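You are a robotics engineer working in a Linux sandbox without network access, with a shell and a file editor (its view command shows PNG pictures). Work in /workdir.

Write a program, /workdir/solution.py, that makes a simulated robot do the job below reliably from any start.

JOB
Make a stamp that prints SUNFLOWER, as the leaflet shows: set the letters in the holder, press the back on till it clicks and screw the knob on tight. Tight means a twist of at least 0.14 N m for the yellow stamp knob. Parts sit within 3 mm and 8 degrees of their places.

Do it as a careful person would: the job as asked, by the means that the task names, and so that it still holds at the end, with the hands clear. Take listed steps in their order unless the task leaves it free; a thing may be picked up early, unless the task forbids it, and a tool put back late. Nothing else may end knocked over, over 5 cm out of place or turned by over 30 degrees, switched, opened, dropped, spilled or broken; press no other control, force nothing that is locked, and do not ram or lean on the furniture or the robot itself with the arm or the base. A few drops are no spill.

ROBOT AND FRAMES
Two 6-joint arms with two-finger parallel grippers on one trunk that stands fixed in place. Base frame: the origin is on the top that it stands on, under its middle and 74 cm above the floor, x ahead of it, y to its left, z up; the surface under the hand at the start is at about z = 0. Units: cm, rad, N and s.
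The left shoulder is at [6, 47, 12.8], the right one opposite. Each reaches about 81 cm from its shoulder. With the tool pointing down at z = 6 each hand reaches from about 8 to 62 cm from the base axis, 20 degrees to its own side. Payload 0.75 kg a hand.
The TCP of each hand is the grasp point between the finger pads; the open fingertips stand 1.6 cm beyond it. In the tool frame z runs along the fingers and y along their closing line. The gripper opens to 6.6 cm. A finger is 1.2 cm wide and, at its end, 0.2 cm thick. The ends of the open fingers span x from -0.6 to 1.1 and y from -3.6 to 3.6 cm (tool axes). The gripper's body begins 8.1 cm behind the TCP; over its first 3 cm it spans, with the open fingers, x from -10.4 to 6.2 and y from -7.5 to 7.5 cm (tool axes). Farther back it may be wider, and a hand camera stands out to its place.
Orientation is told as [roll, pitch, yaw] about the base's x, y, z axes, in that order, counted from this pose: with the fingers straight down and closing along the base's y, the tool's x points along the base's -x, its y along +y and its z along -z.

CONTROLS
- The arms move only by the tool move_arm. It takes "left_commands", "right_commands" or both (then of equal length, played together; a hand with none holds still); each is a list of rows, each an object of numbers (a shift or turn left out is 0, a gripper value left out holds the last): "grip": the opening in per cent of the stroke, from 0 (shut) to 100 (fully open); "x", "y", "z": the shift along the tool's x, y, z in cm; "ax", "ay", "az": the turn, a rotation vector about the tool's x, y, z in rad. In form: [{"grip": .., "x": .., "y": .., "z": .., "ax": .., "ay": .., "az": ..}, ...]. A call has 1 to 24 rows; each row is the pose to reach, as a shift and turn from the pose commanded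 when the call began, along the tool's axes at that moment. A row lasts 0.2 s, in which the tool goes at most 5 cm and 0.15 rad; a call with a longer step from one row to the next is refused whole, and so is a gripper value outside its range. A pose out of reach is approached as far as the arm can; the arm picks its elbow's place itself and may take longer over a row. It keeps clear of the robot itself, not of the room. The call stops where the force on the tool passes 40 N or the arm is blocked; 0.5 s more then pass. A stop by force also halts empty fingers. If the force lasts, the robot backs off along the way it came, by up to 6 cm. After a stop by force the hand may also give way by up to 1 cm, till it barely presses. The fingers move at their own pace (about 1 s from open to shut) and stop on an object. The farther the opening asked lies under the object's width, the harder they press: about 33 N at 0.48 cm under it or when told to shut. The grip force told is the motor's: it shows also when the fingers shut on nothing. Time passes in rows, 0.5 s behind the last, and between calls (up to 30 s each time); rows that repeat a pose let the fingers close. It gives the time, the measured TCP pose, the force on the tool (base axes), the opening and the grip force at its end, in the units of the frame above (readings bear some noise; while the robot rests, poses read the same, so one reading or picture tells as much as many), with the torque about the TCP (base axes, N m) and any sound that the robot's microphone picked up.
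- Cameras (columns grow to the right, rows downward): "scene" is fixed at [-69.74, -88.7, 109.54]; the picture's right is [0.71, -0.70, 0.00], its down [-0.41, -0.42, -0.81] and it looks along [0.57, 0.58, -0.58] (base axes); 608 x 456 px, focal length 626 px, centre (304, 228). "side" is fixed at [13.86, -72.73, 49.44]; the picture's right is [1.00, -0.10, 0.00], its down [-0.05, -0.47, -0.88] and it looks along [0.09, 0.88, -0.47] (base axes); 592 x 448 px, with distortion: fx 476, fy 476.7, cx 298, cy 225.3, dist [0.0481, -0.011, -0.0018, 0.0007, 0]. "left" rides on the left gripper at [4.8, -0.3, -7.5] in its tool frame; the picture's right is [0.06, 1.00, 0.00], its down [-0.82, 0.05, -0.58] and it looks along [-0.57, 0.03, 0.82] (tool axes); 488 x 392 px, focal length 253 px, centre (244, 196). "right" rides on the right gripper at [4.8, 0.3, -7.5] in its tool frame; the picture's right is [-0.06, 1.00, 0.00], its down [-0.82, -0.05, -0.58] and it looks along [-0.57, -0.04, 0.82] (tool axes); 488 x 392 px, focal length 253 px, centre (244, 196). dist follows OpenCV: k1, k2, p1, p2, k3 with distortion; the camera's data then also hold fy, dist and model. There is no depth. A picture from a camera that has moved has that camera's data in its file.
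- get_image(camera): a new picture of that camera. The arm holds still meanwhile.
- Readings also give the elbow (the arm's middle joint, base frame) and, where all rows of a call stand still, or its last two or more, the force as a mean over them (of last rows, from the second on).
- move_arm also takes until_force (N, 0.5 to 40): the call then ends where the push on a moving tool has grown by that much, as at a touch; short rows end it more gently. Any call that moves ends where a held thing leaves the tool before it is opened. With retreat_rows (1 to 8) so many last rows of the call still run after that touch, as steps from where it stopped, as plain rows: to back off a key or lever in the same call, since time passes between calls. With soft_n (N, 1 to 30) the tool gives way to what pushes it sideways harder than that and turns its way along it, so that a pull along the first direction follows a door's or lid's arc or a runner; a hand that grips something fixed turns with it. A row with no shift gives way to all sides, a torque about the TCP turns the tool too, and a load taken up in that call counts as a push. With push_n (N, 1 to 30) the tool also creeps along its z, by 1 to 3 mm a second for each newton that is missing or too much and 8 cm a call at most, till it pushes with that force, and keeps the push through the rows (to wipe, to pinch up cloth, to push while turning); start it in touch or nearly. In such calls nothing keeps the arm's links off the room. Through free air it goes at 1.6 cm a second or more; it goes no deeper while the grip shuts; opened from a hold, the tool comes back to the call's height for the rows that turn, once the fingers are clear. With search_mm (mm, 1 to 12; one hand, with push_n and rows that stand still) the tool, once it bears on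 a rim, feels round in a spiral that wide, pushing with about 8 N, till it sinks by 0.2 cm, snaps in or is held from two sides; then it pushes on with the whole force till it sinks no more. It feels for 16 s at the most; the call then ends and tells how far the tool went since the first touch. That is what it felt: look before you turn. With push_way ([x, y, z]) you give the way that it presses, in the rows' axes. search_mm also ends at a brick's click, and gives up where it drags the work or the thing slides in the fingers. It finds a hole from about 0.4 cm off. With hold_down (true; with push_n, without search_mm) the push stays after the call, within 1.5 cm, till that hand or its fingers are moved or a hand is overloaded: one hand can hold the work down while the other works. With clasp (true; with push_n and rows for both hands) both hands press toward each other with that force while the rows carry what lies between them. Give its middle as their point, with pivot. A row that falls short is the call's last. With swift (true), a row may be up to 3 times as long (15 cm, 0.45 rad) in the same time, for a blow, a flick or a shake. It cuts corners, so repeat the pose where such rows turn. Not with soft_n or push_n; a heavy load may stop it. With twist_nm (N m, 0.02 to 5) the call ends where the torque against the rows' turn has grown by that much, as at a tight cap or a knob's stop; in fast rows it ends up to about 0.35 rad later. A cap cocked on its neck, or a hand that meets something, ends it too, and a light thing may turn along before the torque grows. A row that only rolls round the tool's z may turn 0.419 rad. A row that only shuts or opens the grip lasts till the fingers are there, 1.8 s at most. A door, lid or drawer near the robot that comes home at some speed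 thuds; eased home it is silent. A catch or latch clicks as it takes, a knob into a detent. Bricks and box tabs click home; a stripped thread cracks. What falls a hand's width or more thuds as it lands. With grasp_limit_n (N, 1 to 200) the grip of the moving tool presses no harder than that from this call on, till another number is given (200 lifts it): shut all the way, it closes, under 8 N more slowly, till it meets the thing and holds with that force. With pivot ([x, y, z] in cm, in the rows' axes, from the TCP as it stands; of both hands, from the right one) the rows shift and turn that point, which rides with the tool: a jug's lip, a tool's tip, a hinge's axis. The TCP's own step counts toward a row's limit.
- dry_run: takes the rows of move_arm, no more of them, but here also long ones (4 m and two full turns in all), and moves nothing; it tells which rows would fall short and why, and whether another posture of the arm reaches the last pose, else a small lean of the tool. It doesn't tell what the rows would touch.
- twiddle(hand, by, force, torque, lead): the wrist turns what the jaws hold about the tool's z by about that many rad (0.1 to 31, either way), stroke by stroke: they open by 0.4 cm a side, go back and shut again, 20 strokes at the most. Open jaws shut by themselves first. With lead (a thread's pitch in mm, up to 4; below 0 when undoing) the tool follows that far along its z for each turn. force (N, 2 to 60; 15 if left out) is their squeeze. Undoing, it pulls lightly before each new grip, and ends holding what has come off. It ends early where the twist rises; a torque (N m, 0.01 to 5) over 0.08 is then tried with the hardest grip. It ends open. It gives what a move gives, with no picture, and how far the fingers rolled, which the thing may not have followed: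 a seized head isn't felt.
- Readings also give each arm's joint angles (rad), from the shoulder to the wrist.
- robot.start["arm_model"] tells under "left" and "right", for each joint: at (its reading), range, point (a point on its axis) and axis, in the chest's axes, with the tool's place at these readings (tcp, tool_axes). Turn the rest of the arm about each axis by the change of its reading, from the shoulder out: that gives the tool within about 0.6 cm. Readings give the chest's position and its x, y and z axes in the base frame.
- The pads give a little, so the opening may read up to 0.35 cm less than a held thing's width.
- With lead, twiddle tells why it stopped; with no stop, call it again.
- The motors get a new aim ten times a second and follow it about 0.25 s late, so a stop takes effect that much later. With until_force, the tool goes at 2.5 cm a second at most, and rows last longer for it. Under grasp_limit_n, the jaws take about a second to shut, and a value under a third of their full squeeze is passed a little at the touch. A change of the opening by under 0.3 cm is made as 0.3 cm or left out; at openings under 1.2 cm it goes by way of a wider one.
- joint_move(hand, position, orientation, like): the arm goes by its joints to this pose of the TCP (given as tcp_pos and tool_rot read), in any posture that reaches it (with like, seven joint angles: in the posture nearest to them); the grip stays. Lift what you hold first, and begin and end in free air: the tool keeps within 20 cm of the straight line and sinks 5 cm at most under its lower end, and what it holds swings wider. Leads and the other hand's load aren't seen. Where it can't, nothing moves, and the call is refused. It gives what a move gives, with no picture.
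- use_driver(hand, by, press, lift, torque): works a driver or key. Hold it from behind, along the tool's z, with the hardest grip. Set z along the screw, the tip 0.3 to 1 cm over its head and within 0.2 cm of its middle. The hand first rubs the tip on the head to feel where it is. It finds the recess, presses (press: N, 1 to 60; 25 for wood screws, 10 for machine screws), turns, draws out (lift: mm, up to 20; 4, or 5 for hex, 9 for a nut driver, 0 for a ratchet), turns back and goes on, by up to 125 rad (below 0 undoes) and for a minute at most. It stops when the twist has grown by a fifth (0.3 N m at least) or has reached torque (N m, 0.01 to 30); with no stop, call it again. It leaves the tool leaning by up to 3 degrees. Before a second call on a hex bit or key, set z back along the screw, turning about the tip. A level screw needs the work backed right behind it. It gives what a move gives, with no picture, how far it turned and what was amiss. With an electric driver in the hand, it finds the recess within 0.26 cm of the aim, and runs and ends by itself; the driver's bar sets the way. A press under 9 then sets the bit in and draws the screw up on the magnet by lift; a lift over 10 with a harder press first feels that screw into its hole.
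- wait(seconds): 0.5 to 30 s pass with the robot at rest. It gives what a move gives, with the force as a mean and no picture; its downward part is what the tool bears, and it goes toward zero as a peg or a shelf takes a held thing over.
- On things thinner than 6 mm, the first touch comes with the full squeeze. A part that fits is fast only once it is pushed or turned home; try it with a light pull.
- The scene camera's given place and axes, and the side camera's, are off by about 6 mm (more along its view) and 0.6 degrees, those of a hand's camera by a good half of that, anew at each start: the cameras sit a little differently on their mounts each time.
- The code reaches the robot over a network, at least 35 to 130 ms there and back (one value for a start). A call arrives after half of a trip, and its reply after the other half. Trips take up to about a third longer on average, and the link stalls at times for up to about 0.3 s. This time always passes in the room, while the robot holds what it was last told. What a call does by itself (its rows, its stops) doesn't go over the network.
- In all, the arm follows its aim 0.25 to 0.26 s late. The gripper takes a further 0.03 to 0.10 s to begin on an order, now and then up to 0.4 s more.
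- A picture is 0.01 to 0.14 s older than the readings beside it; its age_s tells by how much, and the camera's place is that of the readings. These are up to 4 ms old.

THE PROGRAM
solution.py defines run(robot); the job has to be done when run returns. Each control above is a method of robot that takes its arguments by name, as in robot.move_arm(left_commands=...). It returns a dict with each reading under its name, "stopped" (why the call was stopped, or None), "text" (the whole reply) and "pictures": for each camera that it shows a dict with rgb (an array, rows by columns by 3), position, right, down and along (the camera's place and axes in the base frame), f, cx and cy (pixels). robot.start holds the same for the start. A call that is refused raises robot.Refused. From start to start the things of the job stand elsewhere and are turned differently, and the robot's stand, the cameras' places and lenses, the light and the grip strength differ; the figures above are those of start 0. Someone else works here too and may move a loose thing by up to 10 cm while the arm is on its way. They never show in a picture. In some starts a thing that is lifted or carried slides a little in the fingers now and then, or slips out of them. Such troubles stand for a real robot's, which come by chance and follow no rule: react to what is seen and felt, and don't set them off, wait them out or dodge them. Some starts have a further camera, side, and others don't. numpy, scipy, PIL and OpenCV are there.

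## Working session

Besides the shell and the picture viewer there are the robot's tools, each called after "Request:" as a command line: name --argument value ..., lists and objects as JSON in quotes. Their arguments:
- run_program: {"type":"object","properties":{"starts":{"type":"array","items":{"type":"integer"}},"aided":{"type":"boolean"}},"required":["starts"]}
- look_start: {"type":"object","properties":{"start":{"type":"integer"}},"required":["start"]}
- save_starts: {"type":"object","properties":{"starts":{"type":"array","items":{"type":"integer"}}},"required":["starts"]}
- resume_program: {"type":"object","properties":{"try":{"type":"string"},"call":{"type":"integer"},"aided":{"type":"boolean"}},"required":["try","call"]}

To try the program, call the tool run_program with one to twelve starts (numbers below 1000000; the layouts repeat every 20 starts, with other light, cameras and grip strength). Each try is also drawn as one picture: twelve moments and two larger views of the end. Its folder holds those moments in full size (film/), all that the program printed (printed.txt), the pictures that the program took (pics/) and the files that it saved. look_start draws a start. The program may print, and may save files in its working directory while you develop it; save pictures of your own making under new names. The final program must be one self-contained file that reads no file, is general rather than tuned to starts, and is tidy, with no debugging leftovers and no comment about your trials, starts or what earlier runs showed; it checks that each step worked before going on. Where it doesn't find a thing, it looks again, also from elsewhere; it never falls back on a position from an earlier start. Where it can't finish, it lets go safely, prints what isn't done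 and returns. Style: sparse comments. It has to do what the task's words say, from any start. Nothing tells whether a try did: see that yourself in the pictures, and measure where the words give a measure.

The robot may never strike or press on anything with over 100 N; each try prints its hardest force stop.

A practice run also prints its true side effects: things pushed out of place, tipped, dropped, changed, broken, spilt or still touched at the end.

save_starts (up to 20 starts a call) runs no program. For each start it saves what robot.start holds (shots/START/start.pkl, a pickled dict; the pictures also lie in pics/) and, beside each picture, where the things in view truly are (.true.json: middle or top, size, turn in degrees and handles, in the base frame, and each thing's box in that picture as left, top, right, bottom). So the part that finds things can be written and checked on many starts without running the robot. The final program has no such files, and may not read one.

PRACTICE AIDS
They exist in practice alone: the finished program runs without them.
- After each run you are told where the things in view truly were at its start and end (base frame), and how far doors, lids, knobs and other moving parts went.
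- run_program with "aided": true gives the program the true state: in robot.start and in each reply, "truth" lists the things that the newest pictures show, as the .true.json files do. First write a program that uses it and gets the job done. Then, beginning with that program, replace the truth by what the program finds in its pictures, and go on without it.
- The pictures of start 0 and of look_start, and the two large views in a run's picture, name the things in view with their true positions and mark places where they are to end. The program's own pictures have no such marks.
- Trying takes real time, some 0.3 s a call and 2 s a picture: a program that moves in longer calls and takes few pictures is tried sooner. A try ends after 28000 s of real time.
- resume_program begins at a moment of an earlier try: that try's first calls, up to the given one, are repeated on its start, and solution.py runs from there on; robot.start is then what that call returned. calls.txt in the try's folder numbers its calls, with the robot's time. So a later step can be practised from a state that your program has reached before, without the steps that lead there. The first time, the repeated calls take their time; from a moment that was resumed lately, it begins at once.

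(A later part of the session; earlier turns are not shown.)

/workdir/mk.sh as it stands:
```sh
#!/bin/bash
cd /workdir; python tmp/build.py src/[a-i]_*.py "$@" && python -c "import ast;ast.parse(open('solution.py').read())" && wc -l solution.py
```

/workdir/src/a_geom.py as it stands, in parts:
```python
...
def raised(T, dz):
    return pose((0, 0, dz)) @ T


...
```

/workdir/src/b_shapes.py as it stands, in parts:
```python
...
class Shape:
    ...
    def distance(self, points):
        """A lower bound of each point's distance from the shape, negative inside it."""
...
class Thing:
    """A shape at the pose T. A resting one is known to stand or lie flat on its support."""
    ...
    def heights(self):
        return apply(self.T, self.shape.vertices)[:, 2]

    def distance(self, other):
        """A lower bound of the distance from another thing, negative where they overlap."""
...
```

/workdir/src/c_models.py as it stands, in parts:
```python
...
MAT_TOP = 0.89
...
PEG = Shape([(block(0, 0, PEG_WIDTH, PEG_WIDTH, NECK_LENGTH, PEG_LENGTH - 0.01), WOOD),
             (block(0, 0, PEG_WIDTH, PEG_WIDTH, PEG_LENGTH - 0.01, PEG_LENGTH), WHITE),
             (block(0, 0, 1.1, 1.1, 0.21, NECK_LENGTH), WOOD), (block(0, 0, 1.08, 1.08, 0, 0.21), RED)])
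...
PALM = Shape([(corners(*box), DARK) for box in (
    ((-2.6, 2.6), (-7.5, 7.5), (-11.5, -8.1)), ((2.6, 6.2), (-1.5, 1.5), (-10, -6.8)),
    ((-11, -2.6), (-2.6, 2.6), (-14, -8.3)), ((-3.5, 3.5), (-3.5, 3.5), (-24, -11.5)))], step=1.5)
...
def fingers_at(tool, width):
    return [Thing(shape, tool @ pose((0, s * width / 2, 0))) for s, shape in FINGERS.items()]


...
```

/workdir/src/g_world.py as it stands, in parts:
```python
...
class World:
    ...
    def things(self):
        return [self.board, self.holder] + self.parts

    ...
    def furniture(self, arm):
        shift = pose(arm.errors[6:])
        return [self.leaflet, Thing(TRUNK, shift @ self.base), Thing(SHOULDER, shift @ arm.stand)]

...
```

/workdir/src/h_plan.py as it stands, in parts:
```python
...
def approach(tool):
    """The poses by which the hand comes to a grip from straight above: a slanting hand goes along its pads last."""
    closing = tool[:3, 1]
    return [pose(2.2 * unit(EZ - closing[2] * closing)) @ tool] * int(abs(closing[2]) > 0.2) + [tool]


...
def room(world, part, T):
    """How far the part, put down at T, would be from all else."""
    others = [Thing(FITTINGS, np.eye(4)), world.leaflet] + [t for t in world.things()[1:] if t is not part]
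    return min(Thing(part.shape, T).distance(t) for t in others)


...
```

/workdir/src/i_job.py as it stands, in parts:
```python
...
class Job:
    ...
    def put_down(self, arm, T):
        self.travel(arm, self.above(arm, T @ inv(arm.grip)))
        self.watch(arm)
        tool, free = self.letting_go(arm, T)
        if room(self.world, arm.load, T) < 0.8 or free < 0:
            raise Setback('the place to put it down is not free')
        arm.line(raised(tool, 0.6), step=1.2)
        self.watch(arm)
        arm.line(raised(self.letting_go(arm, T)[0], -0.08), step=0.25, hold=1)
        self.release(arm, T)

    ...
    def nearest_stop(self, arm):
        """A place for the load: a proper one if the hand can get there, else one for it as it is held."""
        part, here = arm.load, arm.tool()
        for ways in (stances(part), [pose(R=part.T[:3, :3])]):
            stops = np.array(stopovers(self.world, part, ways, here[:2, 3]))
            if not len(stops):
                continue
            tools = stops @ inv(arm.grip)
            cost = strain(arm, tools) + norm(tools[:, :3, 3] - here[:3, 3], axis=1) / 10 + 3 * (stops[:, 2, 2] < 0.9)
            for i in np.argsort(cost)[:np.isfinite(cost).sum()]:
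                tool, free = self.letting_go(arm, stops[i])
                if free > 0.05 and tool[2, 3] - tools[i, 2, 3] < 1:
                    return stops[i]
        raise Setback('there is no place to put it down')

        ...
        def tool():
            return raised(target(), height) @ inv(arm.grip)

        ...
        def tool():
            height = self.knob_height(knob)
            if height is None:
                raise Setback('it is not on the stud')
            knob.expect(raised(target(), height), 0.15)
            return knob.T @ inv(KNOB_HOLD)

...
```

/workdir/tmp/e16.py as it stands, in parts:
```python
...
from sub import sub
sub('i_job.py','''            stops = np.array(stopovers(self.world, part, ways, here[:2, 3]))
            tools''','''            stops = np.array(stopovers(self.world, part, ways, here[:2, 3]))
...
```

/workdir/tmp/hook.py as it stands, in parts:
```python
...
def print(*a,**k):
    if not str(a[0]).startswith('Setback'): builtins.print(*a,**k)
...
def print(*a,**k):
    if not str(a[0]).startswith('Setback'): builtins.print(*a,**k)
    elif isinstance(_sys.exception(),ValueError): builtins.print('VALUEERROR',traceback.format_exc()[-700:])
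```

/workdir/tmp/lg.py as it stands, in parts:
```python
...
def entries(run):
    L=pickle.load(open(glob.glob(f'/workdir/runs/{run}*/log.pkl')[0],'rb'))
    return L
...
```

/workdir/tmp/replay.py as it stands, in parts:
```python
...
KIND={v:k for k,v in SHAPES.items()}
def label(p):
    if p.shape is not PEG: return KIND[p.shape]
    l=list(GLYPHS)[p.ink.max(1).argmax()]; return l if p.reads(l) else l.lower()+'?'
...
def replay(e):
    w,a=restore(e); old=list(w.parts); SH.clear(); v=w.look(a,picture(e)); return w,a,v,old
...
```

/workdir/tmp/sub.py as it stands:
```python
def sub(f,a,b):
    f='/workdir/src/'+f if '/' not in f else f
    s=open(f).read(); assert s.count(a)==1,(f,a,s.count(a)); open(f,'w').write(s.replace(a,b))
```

Request:
run_program --starts '[75,77,81,84,102,106,110,119]' --aided true

```text
start 75: the program ran to its end; ended at 437 s after 244 calls; force stops 0; side effects: none; picture: runs/028_start75/film.png
truly, at the start (base frame, cm): letter o peg middle [35.1, 14.5, 3.1], turned 70.0 degrees; letter f peg middle [32.4, 23.6, 3.1], turned -11.0 degrees; letter s peg middle [39.7, -19.2, 3.1], turned -28.0 degrees; letter w peg middle [30.5, -37.0, 3.1], turned 9.0 degrees; letter e peg middle [21.4, -14.3, 3.1], turned 88.0 degrees; letter r peg middle [12.1, 3.0, 2.2], turned -170.0 degrees; letter n peg middle [18.4, -7.5, 3.1], turned -128.0 degrees; letter l peg middle [12.6, -21.9, 2.2], turned 21.0 degrees; letter u peg middle [17.8, -1.9, 3.1], turned 22.0 degrees; stamp back middle [34.4, -6.1, 2.7], turned -88.0 degrees; yellow stamp knob middle [40.5, -5.9, 2.7], turned 24.0 degrees; letter y peg middle [28.5, -23.5, 3.3], turned -90.0 degrees; letter a peg middle [28.5, 19.5, 3.3], turned -90.0 degrees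; letter holder middle [24.0, -2.0, 4.1], turned -90.0 degrees; stamp board middle [31.5, -2.0, 1.4], turned -90.0 degrees; letter d peg middle [21.5, 24.0, 3.3], turned -90.0 degrees
truly, at the end (base frame, cm): letter o peg middle [35.1, 14.5, 3.1], turned 70.0 degrees; letter f peg middle [32.4, 23.6, 3.1], turned -11.0 degrees; letter s peg middle [39.7, -19.2, 3.1], turned -28.0 degrees; letter w peg middle [30.5, -37.0, 3.1], turned 9.0 degrees; letter e peg middle [21.4, -14.3, 3.1], turned 88.0 degrees; letter r peg middle [12.1, 3.0, 2.2], turned -170.0 degrees; letter n peg middle [18.4, -7.5, 3.1], turned -128.0 degrees; letter l peg middle [12.6, -21.9, 2.2], turned 21.0 degrees; letter u peg middle [17.8, -1.9, 3.1], turned 22.0 degrees; stamp back middle [24.0, -2.0, 6.6], turned -90.0 degrees; yellow stamp knob middle [24.0, -2.0, 8.5], turned 144.0 degrees; letter d peg middle [21.5, 24.0, 3.3], turned -90.0 degrees; letter y peg middle [28.5, -23.5, 3.3], turned -90.0 degrees; letter a peg middle [28.5, 19.5, 3.3], turned -90.0 degrees
t436 real592 cpu81 looks65 ['41:DROP back', '111:DROP knob', '133:DROP knob', '176:the place to put it down is ', '217:the place to put it down is ', '228:the place to put it down is ', '237:the place to put it down is ']

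start 77: the program ran to its end; ended at 271 s after 166 calls; force stops 0; side effects: none; picture: runs/028_start77/film.png
truly, at the start (base frame, cm): letter o peg middle [44.0, 30.2, 3.1], turned 60.0 degrees; letter f peg middle [36.4, 35.9, 3.1], turned -16.0 degrees; letter s peg middle [48.7, 17.1, 3.1], turned -81.0 degrees; letter w peg middle [36.6, -17.9, 3.1], turned -147.0 degrees; letter e peg middle [25.2, 15.7, 3.1], turned -164.0 degrees; letter r peg middle [22.6, 36.5, 3.1], turned -19.0 degrees; letter n peg middle [17.5, 10.6, 2.2], turned -83.0 degrees; letter l peg middle [27.5, 0.2, 2.4], turned -90.0 degrees; letter u peg middle [18.6, 6.7, 2.2], turned 49.0 degrees; stamp back middle [39.5, 17.0, 2.8], turned -90.0 degrees; yellow stamp knob middle [34.4, 7.8, 2.7], turned -76.0 degrees; letter a peg middle [33.5, 34.5, 3.3], turned -90.0 degrees; letter d peg middle [26.5, 39.0, 3.3], turned -90.0 degrees; letter holder middle [29.0, 13.0, 4.1], turned -90.0 degrees; stamp board middle [36.5, 13.0, 1.4], turned -90.0 degrees; letter y peg middle [33.5, -8.5, 3.3], turned -90.0 degrees
truly, at the end (base frame, cm): letter o peg middle [44.0, 30.2, 3.1], turned 60.0 degrees; letter f peg middle [36.4, 35.9, 3.1], turned -16.0 degrees; letter s peg middle [48.7, 17.1, 3.1], turned -81.0 degrees; letter w peg middle [36.6, -17.9, 3.1], turned -147.0 degrees; letter e peg middle [25.2, 15.7, 3.1], turned -164.0 degrees; letter r peg middle [22.6, 36.5, 3.1], turned -19.0 degrees; letter n peg middle [17.5, 10.6, 2.2], turned -83.0 degrees; letter l peg middle [27.5, 0.1, 2.4], turned -90.0 degrees; letter u peg middle [18.6, 6.7, 2.2], turned 49.0 degrees; stamp back middle [29.0, 13.0, 6.6], turned -90.0 degrees; yellow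 stamp knob middle [29.0, 13.0, 8.5], turned 40.0 degrees; letter d peg middle [26.5, 39.0, 3.3], turned -90.0 degrees; letter a peg middle [33.5, 34.5, 3.3], turned -90.0 degrees; letter holder middle [29.0, 13.0, 4.1], turned -90.0 degrees; stamp board middle [36.5, 13.0, 1.4], turned -90.0 degrees
t271 real364 cpu37 looks32 ['31:DROP back', '90:DROP knob']

start 81: the program ran to its end; ended at 293 s after 170 calls; force stops 0; side effects: none; picture: runs/028_start81/film.png
truly, at the start (base frame, cm): letter o peg middle [43.8, 3.4, 3.1], turned -107.0 degrees; letter f peg middle [38.4, 35.7, 3.1], turned 5.0 degrees; letter s peg middle [44.9, -16.6, 3.1], turned 125.0 degrees; letter w peg middle [37.5, -19.5, 3.1], turned 110.0 degrees; letter e peg middle [29.0, 17.1, 3.1], turned 127.0 degrees; letter r peg middle [21.6, 24.3, 3.1], turned 16.0 degrees; letter n peg middle [23.7, -21.1, 3.1], turned 0.0 degrees; letter l peg middle [28.9, -12.5, 3.1], turned 105.0 degrees; letter u peg middle [22.5, -5.7, 3.1], turned 59.0 degrees; stamp back middle [39.8, 14.8, 2.7], turned 87.0 degrees; yellow stamp knob middle [42.6, -10.1, 2.7], turned -76.0 degrees; letter holder middle [29.0, 3.0, 4.1], turned -90.0 degrees; stamp board middle [36.5, 3.0, 1.4], turned -90.0 degrees; letter y peg middle [33.5, -18.5, 3.3], turned -90.0 degrees; letter a peg middle [33.5, 24.5, 3.3], turned -90.0 degrees; letter d peg middle [26.5, 29.0, 3.3], turned -90.0 degrees
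truly, at the end (base frame, cm): letter o peg middle [43.8, 3.4, 3.1], turned -107.0 degrees; letter f peg middle [38.4, 35.7, 3.1], turned 5.0 degrees; letter s peg middle [44.9, -16.6, 3.1], turned 125.0 degrees; letter w peg middle [37.5, -19.5, 3.1], turned 110.0 degrees; letter e peg middle [29.0, 17.1, 3.1], turned 127.0 degrees; letter r peg middle [21.6, 24.3, 3.1], turned 16.0 degrees; letter n peg middle [23.7, -21.1, 3.1], turned 0.0 degrees; letter l peg middle [28.9, -12.5, 3.1], turned 105.0 degrees; letter u peg middle [22.5, -5.7, 3.1], turned 59.0 degrees; stamp back middle [29.0, 3.0, 6.6], turned 90.0 degrees; yellow stamp knob middle [29.0, 3.0, 8.5], turned 88.0 degrees; letter d peg middle [26.5, 29.0, 3.3], turned -90.0 degrees; letter a peg middle [33.5, 24.5, 3.3], turned -90.0 degrees; letter y peg middle [33.5, -18.5, 3.3], turned -90.0 degrees
t293 real389 cpu40 looks35 ['39:DROP back']

start 84: the program ran to its end; ended at 337 s after 187 calls; force stops 0; side effects: none; picture: runs/028_start84/film.png
truly, at the start (base frame, cm): letter o peg middle [47.9, -4.7, 3.1], turned 72.0 degrees; letter f peg middle [37.8, 28.3, 3.1], turned 77.0 degrees; letter s peg middle [32.9, 3.0, 3.1], turned -69.0 degrees; letter w peg middle [33.1, -29.4, 3.1], turned 66.0 degrees; letter e peg middle [19.1, 4.0, 2.2], turned 23.0 degrees; letter r peg middle [23.3, 8.5, 3.1], turned 110.0 degrees; letter n peg middle [21.2, -0.4, 3.1], turned -89.0 degrees; letter l peg middle [18.8, -7.5, 2.2], turned 66.0 degrees; letter u peg middle [17.7, -14.1, 2.2], turned -154.0 degrees; stamp back middle [41.7, -1.4, 2.3], turned -82.0 degrees; yellow stamp knob middle [34.4, 7.9, 2.7], turned 180.0 degrees; letter y peg middle [33.5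, -18.5, 3.3], turned -90.0 degrees; letter holder middle [29.0, 3.0, 4.1], turned -90.0 degrees; letter a peg middle [33.5, 24.5, 3.3], turned -90.0 degrees; stamp board middle [36.5, 3.0, 1.4], turned -90.0 degrees; letter d peg middle [26.5, 29.0, 3.3], turned -90.0 degrees
truly, at the end (base frame, cm): letter o peg middle [47.9, -4.7, 3.1], turned 72.0 degrees; letter f peg middle [37.8, 28.3, 3.1], turned 77.0 degrees; letter s peg middle [33.8, 0.5, 1.7], turned -69.0 degrees; letter w peg middle [33.1, -29.4, 3.1], turned 66.0 degrees; letter e peg middle [19.1, 4.0, 2.2], turned 23.0 degrees; letter r peg middle [23.3, 8.5, 3.1], turned 110.0 degrees; letter n peg middle [21.2, -0.4, 3.1], turned -89.0 degrees; letter l peg middle [18.8, -7.5, 2.2], turned 66.0 degrees; letter u peg middle [17.7, -14.1, 2.2], turned -154.0 degrees; stamp back middle [29.0, 3.0, 6.6], turned -90.0 degrees; yellow stamp knob middle [29.0, 3.0, 8.5], turned -27.0 degrees; letter d peg middle [26.5, 29.0, 3.3], turned -90.0 degrees; letter a peg middle [33.5, 24.5, 3.3], turned -90.0 degrees; letter y peg middle [33.5, -18.5, 3.3], turned -90.0 degrees
t337 real451 cpu56 looks40 ['70:DROP back', '133:DROP knob', '152:DROP knob']

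start 102: the program ran to its end; ended at 405 s after 228 calls; force stops 0; side effects: none; picture: runs/028_start102/film.png
truly, at the start (base frame, cm): letter o peg middle [35.8, 8.5, 3.1], turned -19.0 degrees; letter f peg middle [36.1, 35.7, 3.1], turned 36.0 degrees; letter s peg middle [36.8, -14.5, 3.1], turned -105.0 degrees; letter w peg middle [32.0, -29.1, 3.1], turned 56.0 degrees; letter e peg middle [30.3, 22.6, 3.1], turned 65.0 degrees; letter r peg middle [18.8, 19.8, 2.2], turned -45.0 degrees; letter n peg middle [30.3, -23.1, 3.1], turned -76.0 degrees; letter l peg middle [25.3, 12.5, 3.1], turned 163.0 degrees; letter u peg middle [23.8, -10.3, 3.1], turned 151.0 degrees; stamp back middle [44.5, -5.4, 2.0], turned 100.0 degrees; yellow stamp knob middle [46.0, 13.7, 2.7], turned -13.0 degrees; letter y peg middle [33.5, -18.5, 3.3], turned -90.0 degrees; letter holder middle [29.0, 3.0, 4.1], turned -90.0 degrees; letter a peg middle [33.5, 24.5, 3.3], turned -90.0 degrees; stamp board middle [36.5, 3.0, 1.4], turned -90.0 degrees; letter d peg middle [26.5, 29.0, 3.3], turned -90.0 degrees
truly, at the end (base frame, cm): letter o peg middle [35.8, 8.5, 3.1], turned -19.0 degrees; letter f peg middle [36.1, 35.7, 3.1], turned 36.0 degrees; letter s peg middle [36.8, -14.5, 3.1], turned -105.0 degrees; letter w peg middle [32.0, -29.1, 3.1], turned 56.0 degrees; letter e peg middle [30.3, 22.6, 3.1], turned 65.0 degrees; letter r peg middle [18.8, 19.8, 2.2], turned -45.0 degrees; letter n peg middle [30.3, -23.1, 3.1], turned -76.0 degrees; letter l peg middle [25.3, 12.5, 3.1], turned 163.0 degrees; letter u peg middle [23.8, -10.3, 3.1], turned 151.0 degrees; stamp back middle [29.0, 3.0, 6.6], turned 90.0 degrees;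 yellow stamp knob middle [29.0, 3.0, 8.5], turned -109.0 degrees; letter d peg middle [26.5, 29.0, 3.3], turned -90.0 degrees; letter a peg middle [33.5, 24.5, 3.3], turned -90.0 degrees; letter y peg middle [33.5, -18.5, 3.3], turned -90.0 degrees
t404 real550 cpu83 looks49 ['32:DROP back', '88:it is not where it was seen', '102:DROP knob', '122:no way was found to grip and', '202:the place to put it down is ']

start 106: the program ran to its end; ended at 387 s after 201 calls; force stops 0; side effects: none; picture: runs/028_start106/film.png
truly, at the start (base frame, cm): letter o peg middle [47.4, -11.9, 3.1], turned 98.0 degrees; letter f peg middle [33.6, 23.0, 3.1], turned 113.0 degrees; letter s peg middle [38.1, -15.9, 3.1], turned -154.0 degrees; letter w peg middle [36.1, -38.8, 3.1], turned -96.0 degrees; letter e peg middle [19.6, 2.7, 2.2], turned -70.0 degrees; letter r peg middle [22.3, -10.1, 3.1], turned 24.0 degrees; letter n peg middle [28.3, -36.4, 3.1], turned -144.0 degrees; letter l peg middle [17.0, -0.9, 2.2], turned -165.0 degrees; letter u peg middle [19.7, -16.5, 2.2], turned 174.0 degrees; stamp back middle [36.5, -0.4, 2.0], turned 89.0 degrees; yellow stamp knob middle [45.9, -19.6, 2.7], turned -64.0 degrees; letter y peg middle [33.5, -28.5, 3.3], turned -90.0 degrees; letter d peg middle [26.5, 19.0, 3.3], turned -90.0 degrees; letter a peg middle [33.5, 14.5, 3.3], turned -90.0 degrees; letter holder middle [29.0, -7.0, 4.1], turned -90.0 degrees
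truly, at the end (base frame, cm): letter o peg middle [47.4, -11.9, 3.1], turned 98.0 degrees; letter f peg middle [33.6, 23.0, 3.1], turned 113.0 degrees; letter s peg middle [38.1, -15.9, 3.1], turned -154.0 degrees; letter w peg middle [36.1, -38.8, 3.1], turned -96.0 degrees; letter e peg middle [19.6, 2.7, 2.2], turned -70.0 degrees; letter r peg middle [22.3, -10.1, 3.1], turned 24.0 degrees; letter n peg middle [28.3, -36.4, 3.1], turned -144.0 degrees; letter l peg middle [17.0, -0.9, 2.2], turned -165.0 degrees; letter u peg middle [19.7, -16.5, 2.2], turned 174.0 degrees; stamp back middle [29.0, -6.9, 6.6], turned -90.0 degrees; yellow stamp knob middle [29.0, -6.9, 8.5], turned 134.0 degrees; letter y peg middle [33.5, -28.5, 3.3], turned -90.0 degrees; letter d peg middle [26.5, 19.0, 3.3], turned -90.0 degrees; letter a peg middle [33.5, 14.5, 3.3], turned -90.0 degrees
t386 real522 cpu82 looks43 ['48:DROP back', '83:DROP back', '179:DROP knob']

start 110: the program ran to its end; ended at 322 s after 187 calls; force stops 0; side effects: none; picture: runs/028_start110/film.png
truly, at the start (base frame, cm): letter o peg middle [34.1, 17.0, 3.1], turned -132.0 degrees; letter f peg middle [34.1, 38.9, 3.1], turned 93.0 degrees; letter s peg middle [43.8, -8.1, 3.1], turned 152.0 degrees; letter w peg middle [33.7, -24.3, 3.1], turned 113.0 degrees; letter e peg middle [22.4, -0.3, 3.1], turned -90.0 degrees; letter r peg middle [17.4, 9.7, 2.2], turned -18.0 degrees; letter n peg middle [25.4, 0.3, 3.1], turned -165.0 degrees; letter l peg middle [26.9, -21.2, 3.1], turned 73.0 degrees; letter u peg middle [19.2, -3.5, 2.2], turned 118.0 degrees; stamp back middle [45.8, 21.9, 2.0], turned 104.0 degrees; yellow stamp knob middle [37.3, 1.5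, 2.7], turned -77.0 degrees; letter y peg middle [33.5, -13.5, 3.3], turned -90.0 degrees; letter holder middle [29.0, 8.0, 4.1], turned -90.0 degrees; stamp board middle [36.5, 8.0, 1.4], turned -90.0 degrees; letter a peg middle [33.5, 29.5, 3.3], turned -90.0 degrees; letter d peg middle [26.5, 34.0, 3.3], turned -90.0 degrees
truly, at the end (base frame, cm): letter o peg middle [34.1, 17.0, 3.1], turned -132.0 degrees; letter f peg middle [34.1, 38.9, 3.1], turned 93.0 degrees; letter s peg middle [43.8, -8.1, 3.1], turned 152.0 degrees; letter w peg middle [33.7, -24.3, 3.1], turned 113.0 degrees; letter e peg middle [22.4, -0.3, 3.1], turned -90.0 degrees; letter r peg middle [17.4, 9.7, 2.2], turned -18.0 degrees; letter n peg middle [25.4, 0.3, 3.1], turned -165.0 degrees; letter l peg middle [26.9, -21.2, 3.1], turned 73.0 degrees; letter u peg middle [19.2, -3.5, 2.2], turned 118.0 degrees; stamp back middle [29.0, 8.1, 6.6], turned 90.0 degrees; yellow stamp knob middle [29.0, 8.1, 8.5], turned 112.0 degrees; letter d peg middle [26.5, 34.0, 3.3], turned -90.0 degrees; letter a peg middle [33.5, 29.5, 3.3], turned -90.0 degrees; letter y peg middle [33.5, -13.5, 3.3], turned -90.0 degrees
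t322 real425 cpu38 looks36 ['33:DROP back', '52:DROP back', '126:DROP knob']

start 119: the program ran to its end; ended at 607 s after 298 calls; force stops 0; side effects: none; picture: runs/028_start119/film.png
truly, at the start (base frame, cm): letter o peg middle [36.5, -2.5, 3.1], turned 53.0 degrees; letter f peg middle [38.5, 41.3, 3.1], turned -121.0 degrees; letter s peg middle [33.4, 21.3, 3.1], turned -8.0 degrees; letter w peg middle [33.3, -21.6, 3.1], turned -60.0 degrees; letter e peg middle [23.1, 25.0, 3.1], turned -136.0 degrees; letter r peg middle [22.7, 19.1, 3.1], turned -156.0 degrees; letter n peg middle [16.7, -7.5, 2.2], turned 81.0 degrees; letter l peg middle [21.9, -5.6, 3.1], turned -90.0 degrees; letter u peg middle [27.9, -18.6, 3.1], turned 80.0 degrees; stamp back middle [43.6, 15.1, 2.0], turned -95.0 degrees; yellow stamp knob middle [44.9, -2.0, 2.7], turned -163.0 degrees; letter y peg middle [33.5, -8.5, 3.3], turned -90.0 degrees; letter a peg middle [33.5, 34.5, 3.3], turned -90.0 degrees; letter holder middle [29.0, 13.0, 4.1], turned -90.0 degrees; letter d peg middle [26.5, 39.0, 3.3], turned -90.0 degrees; stamp board middle [36.5, 13.0, 1.4], turned -90.0 degrees
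truly, at the end (base frame, cm): letter o peg middle [36.5, -2.5, 3.1], turned 53.0 degrees; letter f peg middle [38.5, 41.3, 3.1], turned -121.0 degrees; letter s peg middle [33.4, 21.3, 3.1], turned -8.0 degrees; letter w peg middle [33.3, -21.6, 3.1], turned -60.0 degrees; letter e peg middle [23.1, 25.0, 3.1], turned -136.0 degrees; letter r peg middle [23.9, 17.0, 1.7], turned -158.0 degrees; letter n peg middle [16.7, -7.5, 2.2], turned 81.0 degrees; letter l peg middle [21.9, -5.6, 3.1], turned -90.0 degrees; letter u peg middle [27.9, -18.6, 3.1], turned 80.0 degrees; stamp back middle [29.0, 13.0, 6.6], turned -90.0 degrees; yellow stamp knob middle [29.0, 13.0, 8.5], turned 50.0 degrees; letter d peg middle [26.5, 39.0, 3.3], turned -90.0 degrees; letter a peg middle [33.5, 34.5, 3.3], turned -90.0 degrees; letter holder middle [29.0, 13.0, 4.1], turned -90.0 degrees
t607 real793 cpu135 looks79 ['40:DROP back', '134:it is not where it was seen', '204:it is not where it was seen', '266:DROP knob', '312:DROP knob']
```

```bash
cd /workdir; cat tmp/sl.sh; bash tmp/sl.sh 028_start75 130 300 | cut -c1-200; echo; bash tmp/sl.sh 028_start102 100 230 | cut -c1-200
```

```text
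#!/bin/bash
# run fromtime totime : log without peg entries
awk -v a=$2 -v b=$3 '$1>=a && $1<=b' /workdir/runs/$1/log.txt | sed -E 's/ (LOST )?\+?[A-Za-z]\??~?:-?[0-9.]+\/[a-z][0-9]+//g; s/ mv \[[^]]*\]//' | grep -v ">> scan" | cut -c1-${4:-150}
 133.0 c87 DROP knob [1.23, -0.95, 8.89]
 133.0 c87 SETBACK DROP knob ['swing', 'follow', 'order', 'order']
 138.6 c92 look 25 r 0.7s 0.86/603 h182 +knob:0.00/1
 138.6 c92 >> screw_knob
 138.6 c92 >> start_knob
 138.6 c92 PLAN knob [8.16, 1.5, 2.64] up-1.00 left pitch -49.42 cost 2.76 ('stop', [11.4, -1.0, 2.5], np.float64(0.0)) 9.5s
 159.3 c96 look 26 l 0.6s 0.79/407 h73 knob:1.00/1
 163.2 c98 look 27 l 0.6s 0.72/234 h0 knob:0.79/1
 168.9 c103 look 28 l 0.4s 0.82/395 h65 knob*:0.77/1
 168.9 c103    picked 3.01 [0.1, 0.5, 0.0, 41.6, -15.5, -37.6]
 168.9 c103 >> put_down
 176.3 c106 look 29 l 0.3s 0.90/333 h0 knob*:0.78/1
 176.3 c106 SETBACK the place to put it down is not free ['start_knob', 'fetch', 'g', 'put_down']
 177.6 c108 look 30 l 0.3s 0.90/333 h0 knob*:0.78/1
 177.6 c109 look 31 l 0.3s 0.92/343 h0 knob*:0.79/1
 177.6 c109 >> put_down
 180.7 c111 look 32 l 0.3s 0.90/335 h0 knob*:0.83/1
 183.8 c113 look 33 l 0.3s 0.86/294 h0 knob*:0.80/1
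 190.1 c117 look 34 l 0.4s 0.91/393 h0 knob:0.82/1
 190.1 c117 >> screw_knob
 190.1 c117 >> start_knob
 190.1 c117 PLAN knob [10.75, -2.06, 2.53] up-0.06 right pitch -48.15 cost 0.0 ('stop', [-0.8, 3.0, 0.9], np.float64(1.0)) 2.0s
 202.2 c121 look 35 r 0.4s 0.83/422 h0 knob:0.80/1
 205.5 c123 look 36 r 0.4s 0.71/240 h0 knob:0.96/1
 210.2 c127 look 37 r 0.5s 0.86/428 h0 knob*:0.91/1
 210.2 c127    picked 3.01 [-1.5, -0.1, -0.5, 0.1, 18.0, -2.0]
 210.2 c127 >> put_down
 217.1 c130 look 38 r 1.9s 0.93/514 h168 knob*:0.95/1
 217.1 c130 SETBACK the place to put it down is not free ['start_knob', 'fetch', 'g', 'put_down']
 220.0 c132 look 39 r 1.1s 0.94/506 h174 knob*:0.95/1
 220.0 c133 look 40 r 1.2s 0.95/503 h176 knob*:0.94/1
 220.0 c133 >> put_down
 228.5 c135 look 41 r 0.8s 0.92/553 h150 knob*:0.97/1
 228.5 c135 SETBACK the place to put it down is not free ['make', 'recover', 'g', 'put_down']
 230.2 c137 look 42 r 0.9s 0.92/563 h148 knob*:0.98/1
 230.2 c138 look 43 r 0.8s 0.93/570 h151 knob*:0.96/1
 230.2 c138 >> put_down
 236.8 c140 look 44 r 0.9s 0.91/510 h179 knob*:0.98/1
 236.8 c140 SETBACK the place to put it down is not free ['make', 'recover', 'g', 'put_down']
 238.6 c142 look 45 r 0.9s 0.91/515 h183 knob*:0.98/1
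 238.6 c143 look 46 r 0.9s 0.91/511 h188 knob*:0.98/1
 238.6 c143 >> put_down
 245.5 c145 look 47 r 0.5s 0.94/775 h18 knob*:0.99/1
 248.7 c147 look 48 r 0.4s 0.94/466 h0 knob*:1.00/1
 254.5 c151 look 49 r 0.5s 0.94/822 h13 knob:1.00/1
 254.5 c151 >> screw_knob
 254.5 c151 >> start_knob
 254.5 c151 PLAN knob [6.1, -21.6, 2.64] up1.00 right pitch -0.0 cost 0.0 final 0.0s
 260.3 c154 look 50 r 0.4s 0.95/482 h0 knob:1.00/1
 263.4 c156 look 51 r 0.3s 0.89/337 h0 knob:1.00/1
 267.5 c159 look 52 r 0.3s 0.93/443 h0 knob*:0.98/1
 267.5 c159    picked 3.01 [0.6, 0.1, -0.1, 3.0, -1.3, 21.1]
 277.9 c162 look 53 r 1.1s 0.88/303 h163 knob*:0.94/1
 281.1 c164 look 54 r 1.0s 0.88/296 h168 knob*:0.93/1
 285.5 c168    lower [0.2, 0.1, 10.8, -1.3, -1.0, 3.0] [1.4, 4.0, 0.8]
 297.9 c173    roll 5.6 2.79 [-0.6, -1.3, 2.2, 0.04, -0.04, 0.01] 3.04 [-7.44, 0.04, 10.11]

 101.5 c67 DROP knob [6.19, 7.49, 9.21]
 101.5 c67 SETBACK DROP knob ['swing', 'follow', 'order', 'order']
 106.6 c72 look 17 l 0.8s 0.86/548 h48 +knob:0.00/1
 106.6 c72 >> screw_knob
 106.6 c72 >> start_knob
 106.6 c72 >> inspect knob
 121.9 c74 look 18 l 0.3s 0.87/488 h11 knob:1.00/1
 121.9 c74 SETBACK no way was found to grip and place it ['screw_knob', 'g', 'start_knob', 'fetch']
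 121.9 c74 >> screw_knob
 121.9 c74 >> start_knob
 121.9 c74 PLAN knob [3.85, 5.42, 2.64] up-1.00 right pitch -53.45 cost 2.03 ('stop', [7.9, -13.4, 2.5], np.float64(0.0)) 14.9s
 147.5 c78 look 19 r 0.7s 0.82/414 h129 knob:0.98/1
 151.0 c80 look 20 r 1.0s 0.55/229 h15 knob:0.81/1
 155.4 c83 look 21 r 0.8s 0.82/415 h130 knob*:0.74/1
 155.4 c83    picked 2.98 [-0.4, -0.0, -0.2, -4.5, 17.7, 16.9]
 155.4 c83 >> put_down
 163.4 c86 look 22 r 0.5s 0.89/492 h121 knob*:0.75/1
 166.6 c88 look 23 r 0.3s 0.88/387 h17 knob*:0.75/1
 172.9 c92 look 24 r 0.5s 0.91/539 h117 knob:0.81/1
 172.9 c92 PLAN knob [7.34, -11.75, 2.48] up-0.00 left pitch -45.0 cost 0.0 ('stop', [9.1, 12.5, 0.9], np.float64(1.0)) 2.1s
 185.0 c96 look 25 l 0.8s 0.87/383 h0 knob:0.76/1
 188.7 c98 look 26 l 0.3s 0.66/215 h0 knob:0.96/1
 193.1 c102 look 27 l 0.5s 0.88/330 h0 knob*:0.82/1
 193.1 c102    picked 3.02 [-1.5, -0.1, 0.2, 2.8, 8.5, -5.0]
 193.1 c102 >> put_down
 202.1 c105 look 28 l 0.5s 0.88/449 h110 knob*:0.88/1
 202.1 c105 SETBACK the place to put it down is not free ['start_knob', 'fetch', 'g', 'put_down']
 203.4 c107 look 29 l 0.5s 0.89/461 h107 knob*:0.88/1
 203.4 c108 look 30 l 0.5s 0.87/452 h109 knob*:0.88/1
 203.4 c108 >> put_down
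 207.1 c110 look 31 l 0.6s 0.89/505 h22 knob*:0.89/1
 210.4 c112 look 32 l 0.4s 0.97/334 h0 knob*:0.84/0
 216.1 c116 look 33 l 0.6s 0.88/548 h22 knob:0.92/1
 216.1 c116 >> screw_knob
 216.1 c116 >> start_knob
 216.1 c116 PLAN knob [11.02, 24.89, 2.64] up1.00 left pitch -0.0 cost 0.0 final 0.0s
 222.9 c119 look 34 l 0.5s 0.94/307 h0 knob:1.00/1
 226.1 c121 look 35 l 0.5s 0.90/249 h0 knob:0.99/1
```

```bash
cd /workdir; cat tmp/replay.py; cat tmp/pl3.py; cat src/b_shapes.py | sed -n 60,130p
```

```text
from lg import *
class Lens: pass
def restore(e,L=None):
    parts,armv,holder,*hk=pickle.loads(e['state'])
    w=World.__new__(World); w.rng=np.random.default_rng(0)
    w.board,w.holder,w.leaflet=Thing(BOARD,np.eye(4)),Thing(SHAPES[hk[0]] if hk else HOLDER,holder),Thing(LEAFLET,np.eye(4))
    w.parts,w.hints,w.fallen=[],[],None; w.cells=corners(np.arange(-33,22,3),np.arange(-48,49,3),[2]); w.unseen=np.zeros(len(w.cells))
    a=Arm.__new__(Arm); vars(a).update(armv); a.load=None
    v=View(picture(e)); v.T=a.mount; v.fingers=fingers_at(inv(a.mount),STROKE); a.lens=v; a.window=np.ones(v.size[::-1],np.float32)
    for k,d,held in parts:
        p=Thing(SHAPES[k],None); vars(p).update(d); w.parts.append(p)
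        if held: a.load=p
    w.arms=[a]; w.base=a.stand@inv(a.shoulder)
    return w,a
KIND={v:k for k,v in SHAPES.items()}
def label(p):
    if p.shape is not PEG: return KIND[p.shape]
    l=list(GLYPHS)[p.ink.max(1).argmax()]; return l if p.reads(l) else l.lower()+'?'
def err(e,p):
    if e['B'] is None: return 0
    return min(norm(np.array(t['centre'])-e['B']-p.middle()) for n,t in e['truth'].items() if KIND[p.shape] in n)
SH={}
_refit=World.refit
def refit(s,v,p,*a):
    r=_refit(s,v,p,*a); SH[id(p)]=r[0]; return r
World.refit=refit
def replay(e):
    w,a=restore(e); old=list(w.parts); SH.clear(); v=w.look(a,picture(e)); return w,a,v,old
if __name__=='__main__':
    L=entries(sys.argv[1]); idx=[j for a in sys.argv[2:] for j in (range(*map(int,a.split('-'))) if '-' in a else [int(a)])]
    for i in [i for i in idx if i<len(L)]:
        e=L[i]; w,a,v,old=replay(e)
        print(i,' '.join(f"{'+' if p not in old else ''}{label(p)}{'' if p.resting else '~'}{'*' if p is a.load else ''}:{SH.get(id(p),0):.2f}/{10*err(e,p):.0f}" for p in w.parts if id(p) in SH or p not in old),*[f'LOST {label(p)}:{SH.get(id(p),0):.2f}' for p in old if p not in w.parts])
        for p in w.parts:
            if p not in old and err(e,p)>.5: print('    FALSE',p.middle(),p.T[:3,2],p.heights().min(),[round(p.distance(t),2) for t in w.things()[:2]])
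from pl import *
np.set_printoptions(precision=2,suppress=True,linewidth=200)
L=entries(sys.argv[1]); w=both(L,int(sys.argv[2])); want=sys.argv[3]
part=next(p for p in w.parts if label(p).lower().startswith(want.lower()) and len(label(p))<=max(2,len(want)))
G=GRASPS[part.shape]; out=[]
for i,g in enumerate(G):
    T=part.T@g.T
    if T[2,2]>-.45: continue
    c=[strain(a,T[None])[0] for a in w.arms]
    if not np.isfinite(min(c)): continue
    f=[x for U in approach(T) for x in fingers_at(U,g.span+.7)]; pa=[Thing(PALM,U) for U in approach(T)]
    O=[t for t in w.things() if t is not part]; nm=lambda t:label(t) if t.shape is PEG else KIND[t.shape]
    df=min((round(x.distance(t),2),nm(t)) for x in f for t in O); dp=min((round(x.distance(t)-.6,2),nm(t)) for x in pa for t in O)
    out.append((min(df[0],dp[0]),f'{i} z{T[:3,2]} p{T[:3,3]} {np.array(c)} span{g.span:.2f} w{g.width:.2f} low{[round(float(x.heights().min()),2) for x in f[-2:]]} {df} {dp}'.replace('np.float64','')))
for _,s in sorted(out,reverse=True)[:int(sys.argv[4])]: print(s)
        self.frame = np.r_[self.vertices, self.centres, self.points[::int(0.3 / step) + 1]]

    def cast(self, origin, rays):
        """First hits of rays: which rays, their depth, the solid and the face's normal."""
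        c = self.centres - origin
        along = unit(rays) @ c.T
        ray, solid = np.nonzero((c * c).sum(1) - np.maximum(along, 0) ** 2 < self.radii ** 2)
        height = (self.planes[..., :3] @ origin + self.planes[..., 3])[solid]
        slope = np.einsum('npk,nk->np', self.planes[solid, :, :3], rays[ray])
        t = -height / np.where(slope == 0, 1e-12, slope)
        enter = np.where(slope < 0, t, -np.inf)
        face, depth = enter.argmax(1), enter.max(1)
        hit = np.nonzero((depth > 0) & (depth < np.where(slope >= 0, t, np.inf).min(1)))[0]
        hit = hit[np.argsort(depth[hit])]
        hit = hit[np.unique(ray[hit], return_index=True)[1]]
        return ray[hit], depth[hit], solid[hit], self.planes[solid[hit], face[hit], :3]

    def distance(self, points):
        """A lower bound of each point's distance from the shape, negative inside it."""
        out = norm(points[:, None] - self.centres, axis=2) - self.radii
        i, s = np.nonzero(out < 3)
        inside = np.einsum('npk,nk->np', self.planes[s, :, :3], points[i]) + self.planes[s, :, 3]
        out[i, s] = np.maximum(out[i, s], inside.max(1))
        return out.min(1)


class Thing:
    """A shape at the pose T. A resting one is known to stand or lie flat on its support."""

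    def __init__(self, shape, T, resting=True):
        self.shape, self.T, self.resting = shape, T, resting
        self.doubt = np.zeros((6, 6))
        self.ink = np.zeros((len(GLYPHS), 4))
        self.nearest, self.inspections, self.fitted = np.inf, 0, False

    def middle(self):
        return apply(self.T, self.shape.middle)

    def heights(self):
        return apply(self.T, self.shape.vertices)[:, 2]

    def distance(self, other):
        """A lower bound of the distance from another thing, negative where they overlap."""
        apart = norm(self.middle() - other.middle()) - self.shape.radius - other.shape.radius
        if apart > 3:
            return apart
        D = inv(other.T) @ self.T
        return min(other.shape.distance(apply(D, self.shape.frame)).min(),
                   self.shape.distance(apply(inv(D), other.shape.vertices)).min())

    def drift(self, shift):
        """Covariance of a nudge of about that size which leaves the thing on its support."""
        R = np.kron(np.eye(2), self.T[:3, :3])
        held = 0.03 if self.resting else 0.5
        root = R.T @ np.diag([1, 1, held, held, held, 1]) @ R * shift * np.r_[1, 1, 1, 0.5 / self.shape.levers]
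        return root @ root.T

    def expect(self, T, slide=0):
        """Takes the thing to rest at T, give or take a slide along its z."""
        self.T, self.resting, self.doubt = T, True, np.diag(np.r_[slide * EZ, 0 * EZ] ** 2)

    def lead(self, letter):
        """By how much the peg's print suits this letter better than any other."""
        i = list(GLYPHS).index(letter)
        return self.ink[i].max() - np.delete(self.ink, i, 0).max()

    def reads(self, letter):
        """Whether the peg surely bears the letter, with its frame the right way round."""
        ink = self.ink[list(GLYPHS).index(letter)]
        others = ink[1::2] if letter in HALF_TURN_ALIKE else ink[1:]
        return self.lead(letter) > SURE and ink[0] - others.max() > SURE
```

```bash
cd /workdir; cat tmp/pl.py | head -20; cat > tmp/nf.py <<'EOF'
from replay import *
np.set_printoptions(precision=2,suppress=True,linewidth=200)
L=entries(sys.argv[1])
for i in map(int,sys.argv[2:]):
    w,a,v,old=replay(L[i]); tool=a.tool(); k=a.load
    T=k.T.copy(); drop=k.heights().min()-MAT_TOP; tool=raised(tool,-drop); T=raised(T,-drop)
    O=[t for t in w.things() if t is not k]; nm=lambda t:label(t) if t.shape is PEG else KIND[t.shape]
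    f=[x for U in approach(tool) for x in fingers_at(U,a.width+.9)]; pa=[Thing(PALM,U) for U in approach(tool)]
    print(i,'z',tool[:3,2],'up',k.T[2,2].round(2),'room',room(w,k,T),min((round(x.distance(t),2),nm(t)) for x in f for t in O),min((round(x.distance(t)-.6,2),nm(t)) for x in pa for t in O),min(b.distance(t) for b in f+pa for t in w.furniture(a))-1.2)
EOF
python tmp/nf.py 028_start75 29 38 41 44 47;python tmp/nf.py 028_start102 28 31
```

```text
from replay import *
def both(L,i):
    w,a=restore(L[i]); 
    o=next(e for e in L[i::-1] if e['side']!=a.side); b=restore(o)[1]; b.load=None
    w.arms=sorted([a,b],key=lambda x:x.side); return w
if __name__=='__main__':
    L=entries(sys.argv[1]); w=both(L,int(sys.argv[2])); want=sys.argv[3]
    np.set_printoptions(precision=2,suppress=True,linewidth=160)
    print([(label(p),p.middle().round(1).tolist()) for p in w.parts if not p.fitted])
    part=next(p for p in w.parts if label(p).lower().startswith(want.lower()) and len(label(p))<=max(2,len(want))); print(part.T,part.resting)
    G=GRASPS[part.shape]; tools=part.T@np.array([g.T for g in G])
    low=tools[...,2,:3]@HAND_POINTS.T+tools[...,2,3:]
    us=(tools[...,2,2]<-0.45)&(low.min(1)>ground(tools[...,:3,3])-0.3)
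    for i in np.nonzero(tools[:,2,2]<-0.45)[0]:
        c=[strain(a,tools[i:i+1])[0] for a in w.arms]
        print(i,us[i],round(low[i].min(),2),'z',tools[i,:3,2],np.array(c),np.array([clearance(w,a,tools[i],G[i].width+0.7,part) for a in w.arms]),'in part',G[i].T[:3,2],G[i].T[:3,1])
29 z [ 0.1  -0.68 -0.73] up -0.03 room 5.01927000154104 (np.float64(0.37), 'board') (np.float64(0.42), 'board') 0.8545881141592393
38 z [-0.61  0.37 -0.7 ] up 1.0 room 3.0031482465880437 (np.float64(1.48), 'board') (np.float64(0.04), 'board') 1.8152030429867694
41 z [-0.4   0.59 -0.7 ] up 1.0 room 3.005444725895403 (np.float64(1.5), 'board') (np.float64(0.09), 'board') 1.8078886924127489
44 z [-0.48  0.52 -0.7 ] up 1.0 room 3.0605370213912746 (np.float64(1.5), 'board') (np.float64(0.17), 'board') 1.8001265755764166
47 z [-0.71  0.23 -0.66] up 1.0 room 2.437628463420367 (np.float64(0.35), 'S') (np.float64(0.25), 'board') 0.2199030362327783
28 z [-0.19 -0.69 -0.7 ] up 1.0 room 4.110883819497863 (np.float64(1.41), 'board') (np.float64(-0.02), 'board') 1.0081856340450692
31 z [ 0.05 -0.73 -0.69] up 1.0 room 3.0040669093713817 (np.float64(1.43), 'board') (np.float64(0.63), 'board') 1.8014195560623236
```

```bash
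cd /workdir; python - <<'EOF'
import sys; sys.path.insert(0,'tmp')
from sub import sub
sub('i_job.py','< 0.8 or free < 0:','< 0.8 or free < -0.15:')
sub('i_job.py','if free > 0.05 and','if free > 0.08 and')
EOF
./mk.sh tmp/hook.py tmp/drop.py
```

```text
2190 solution.py
```

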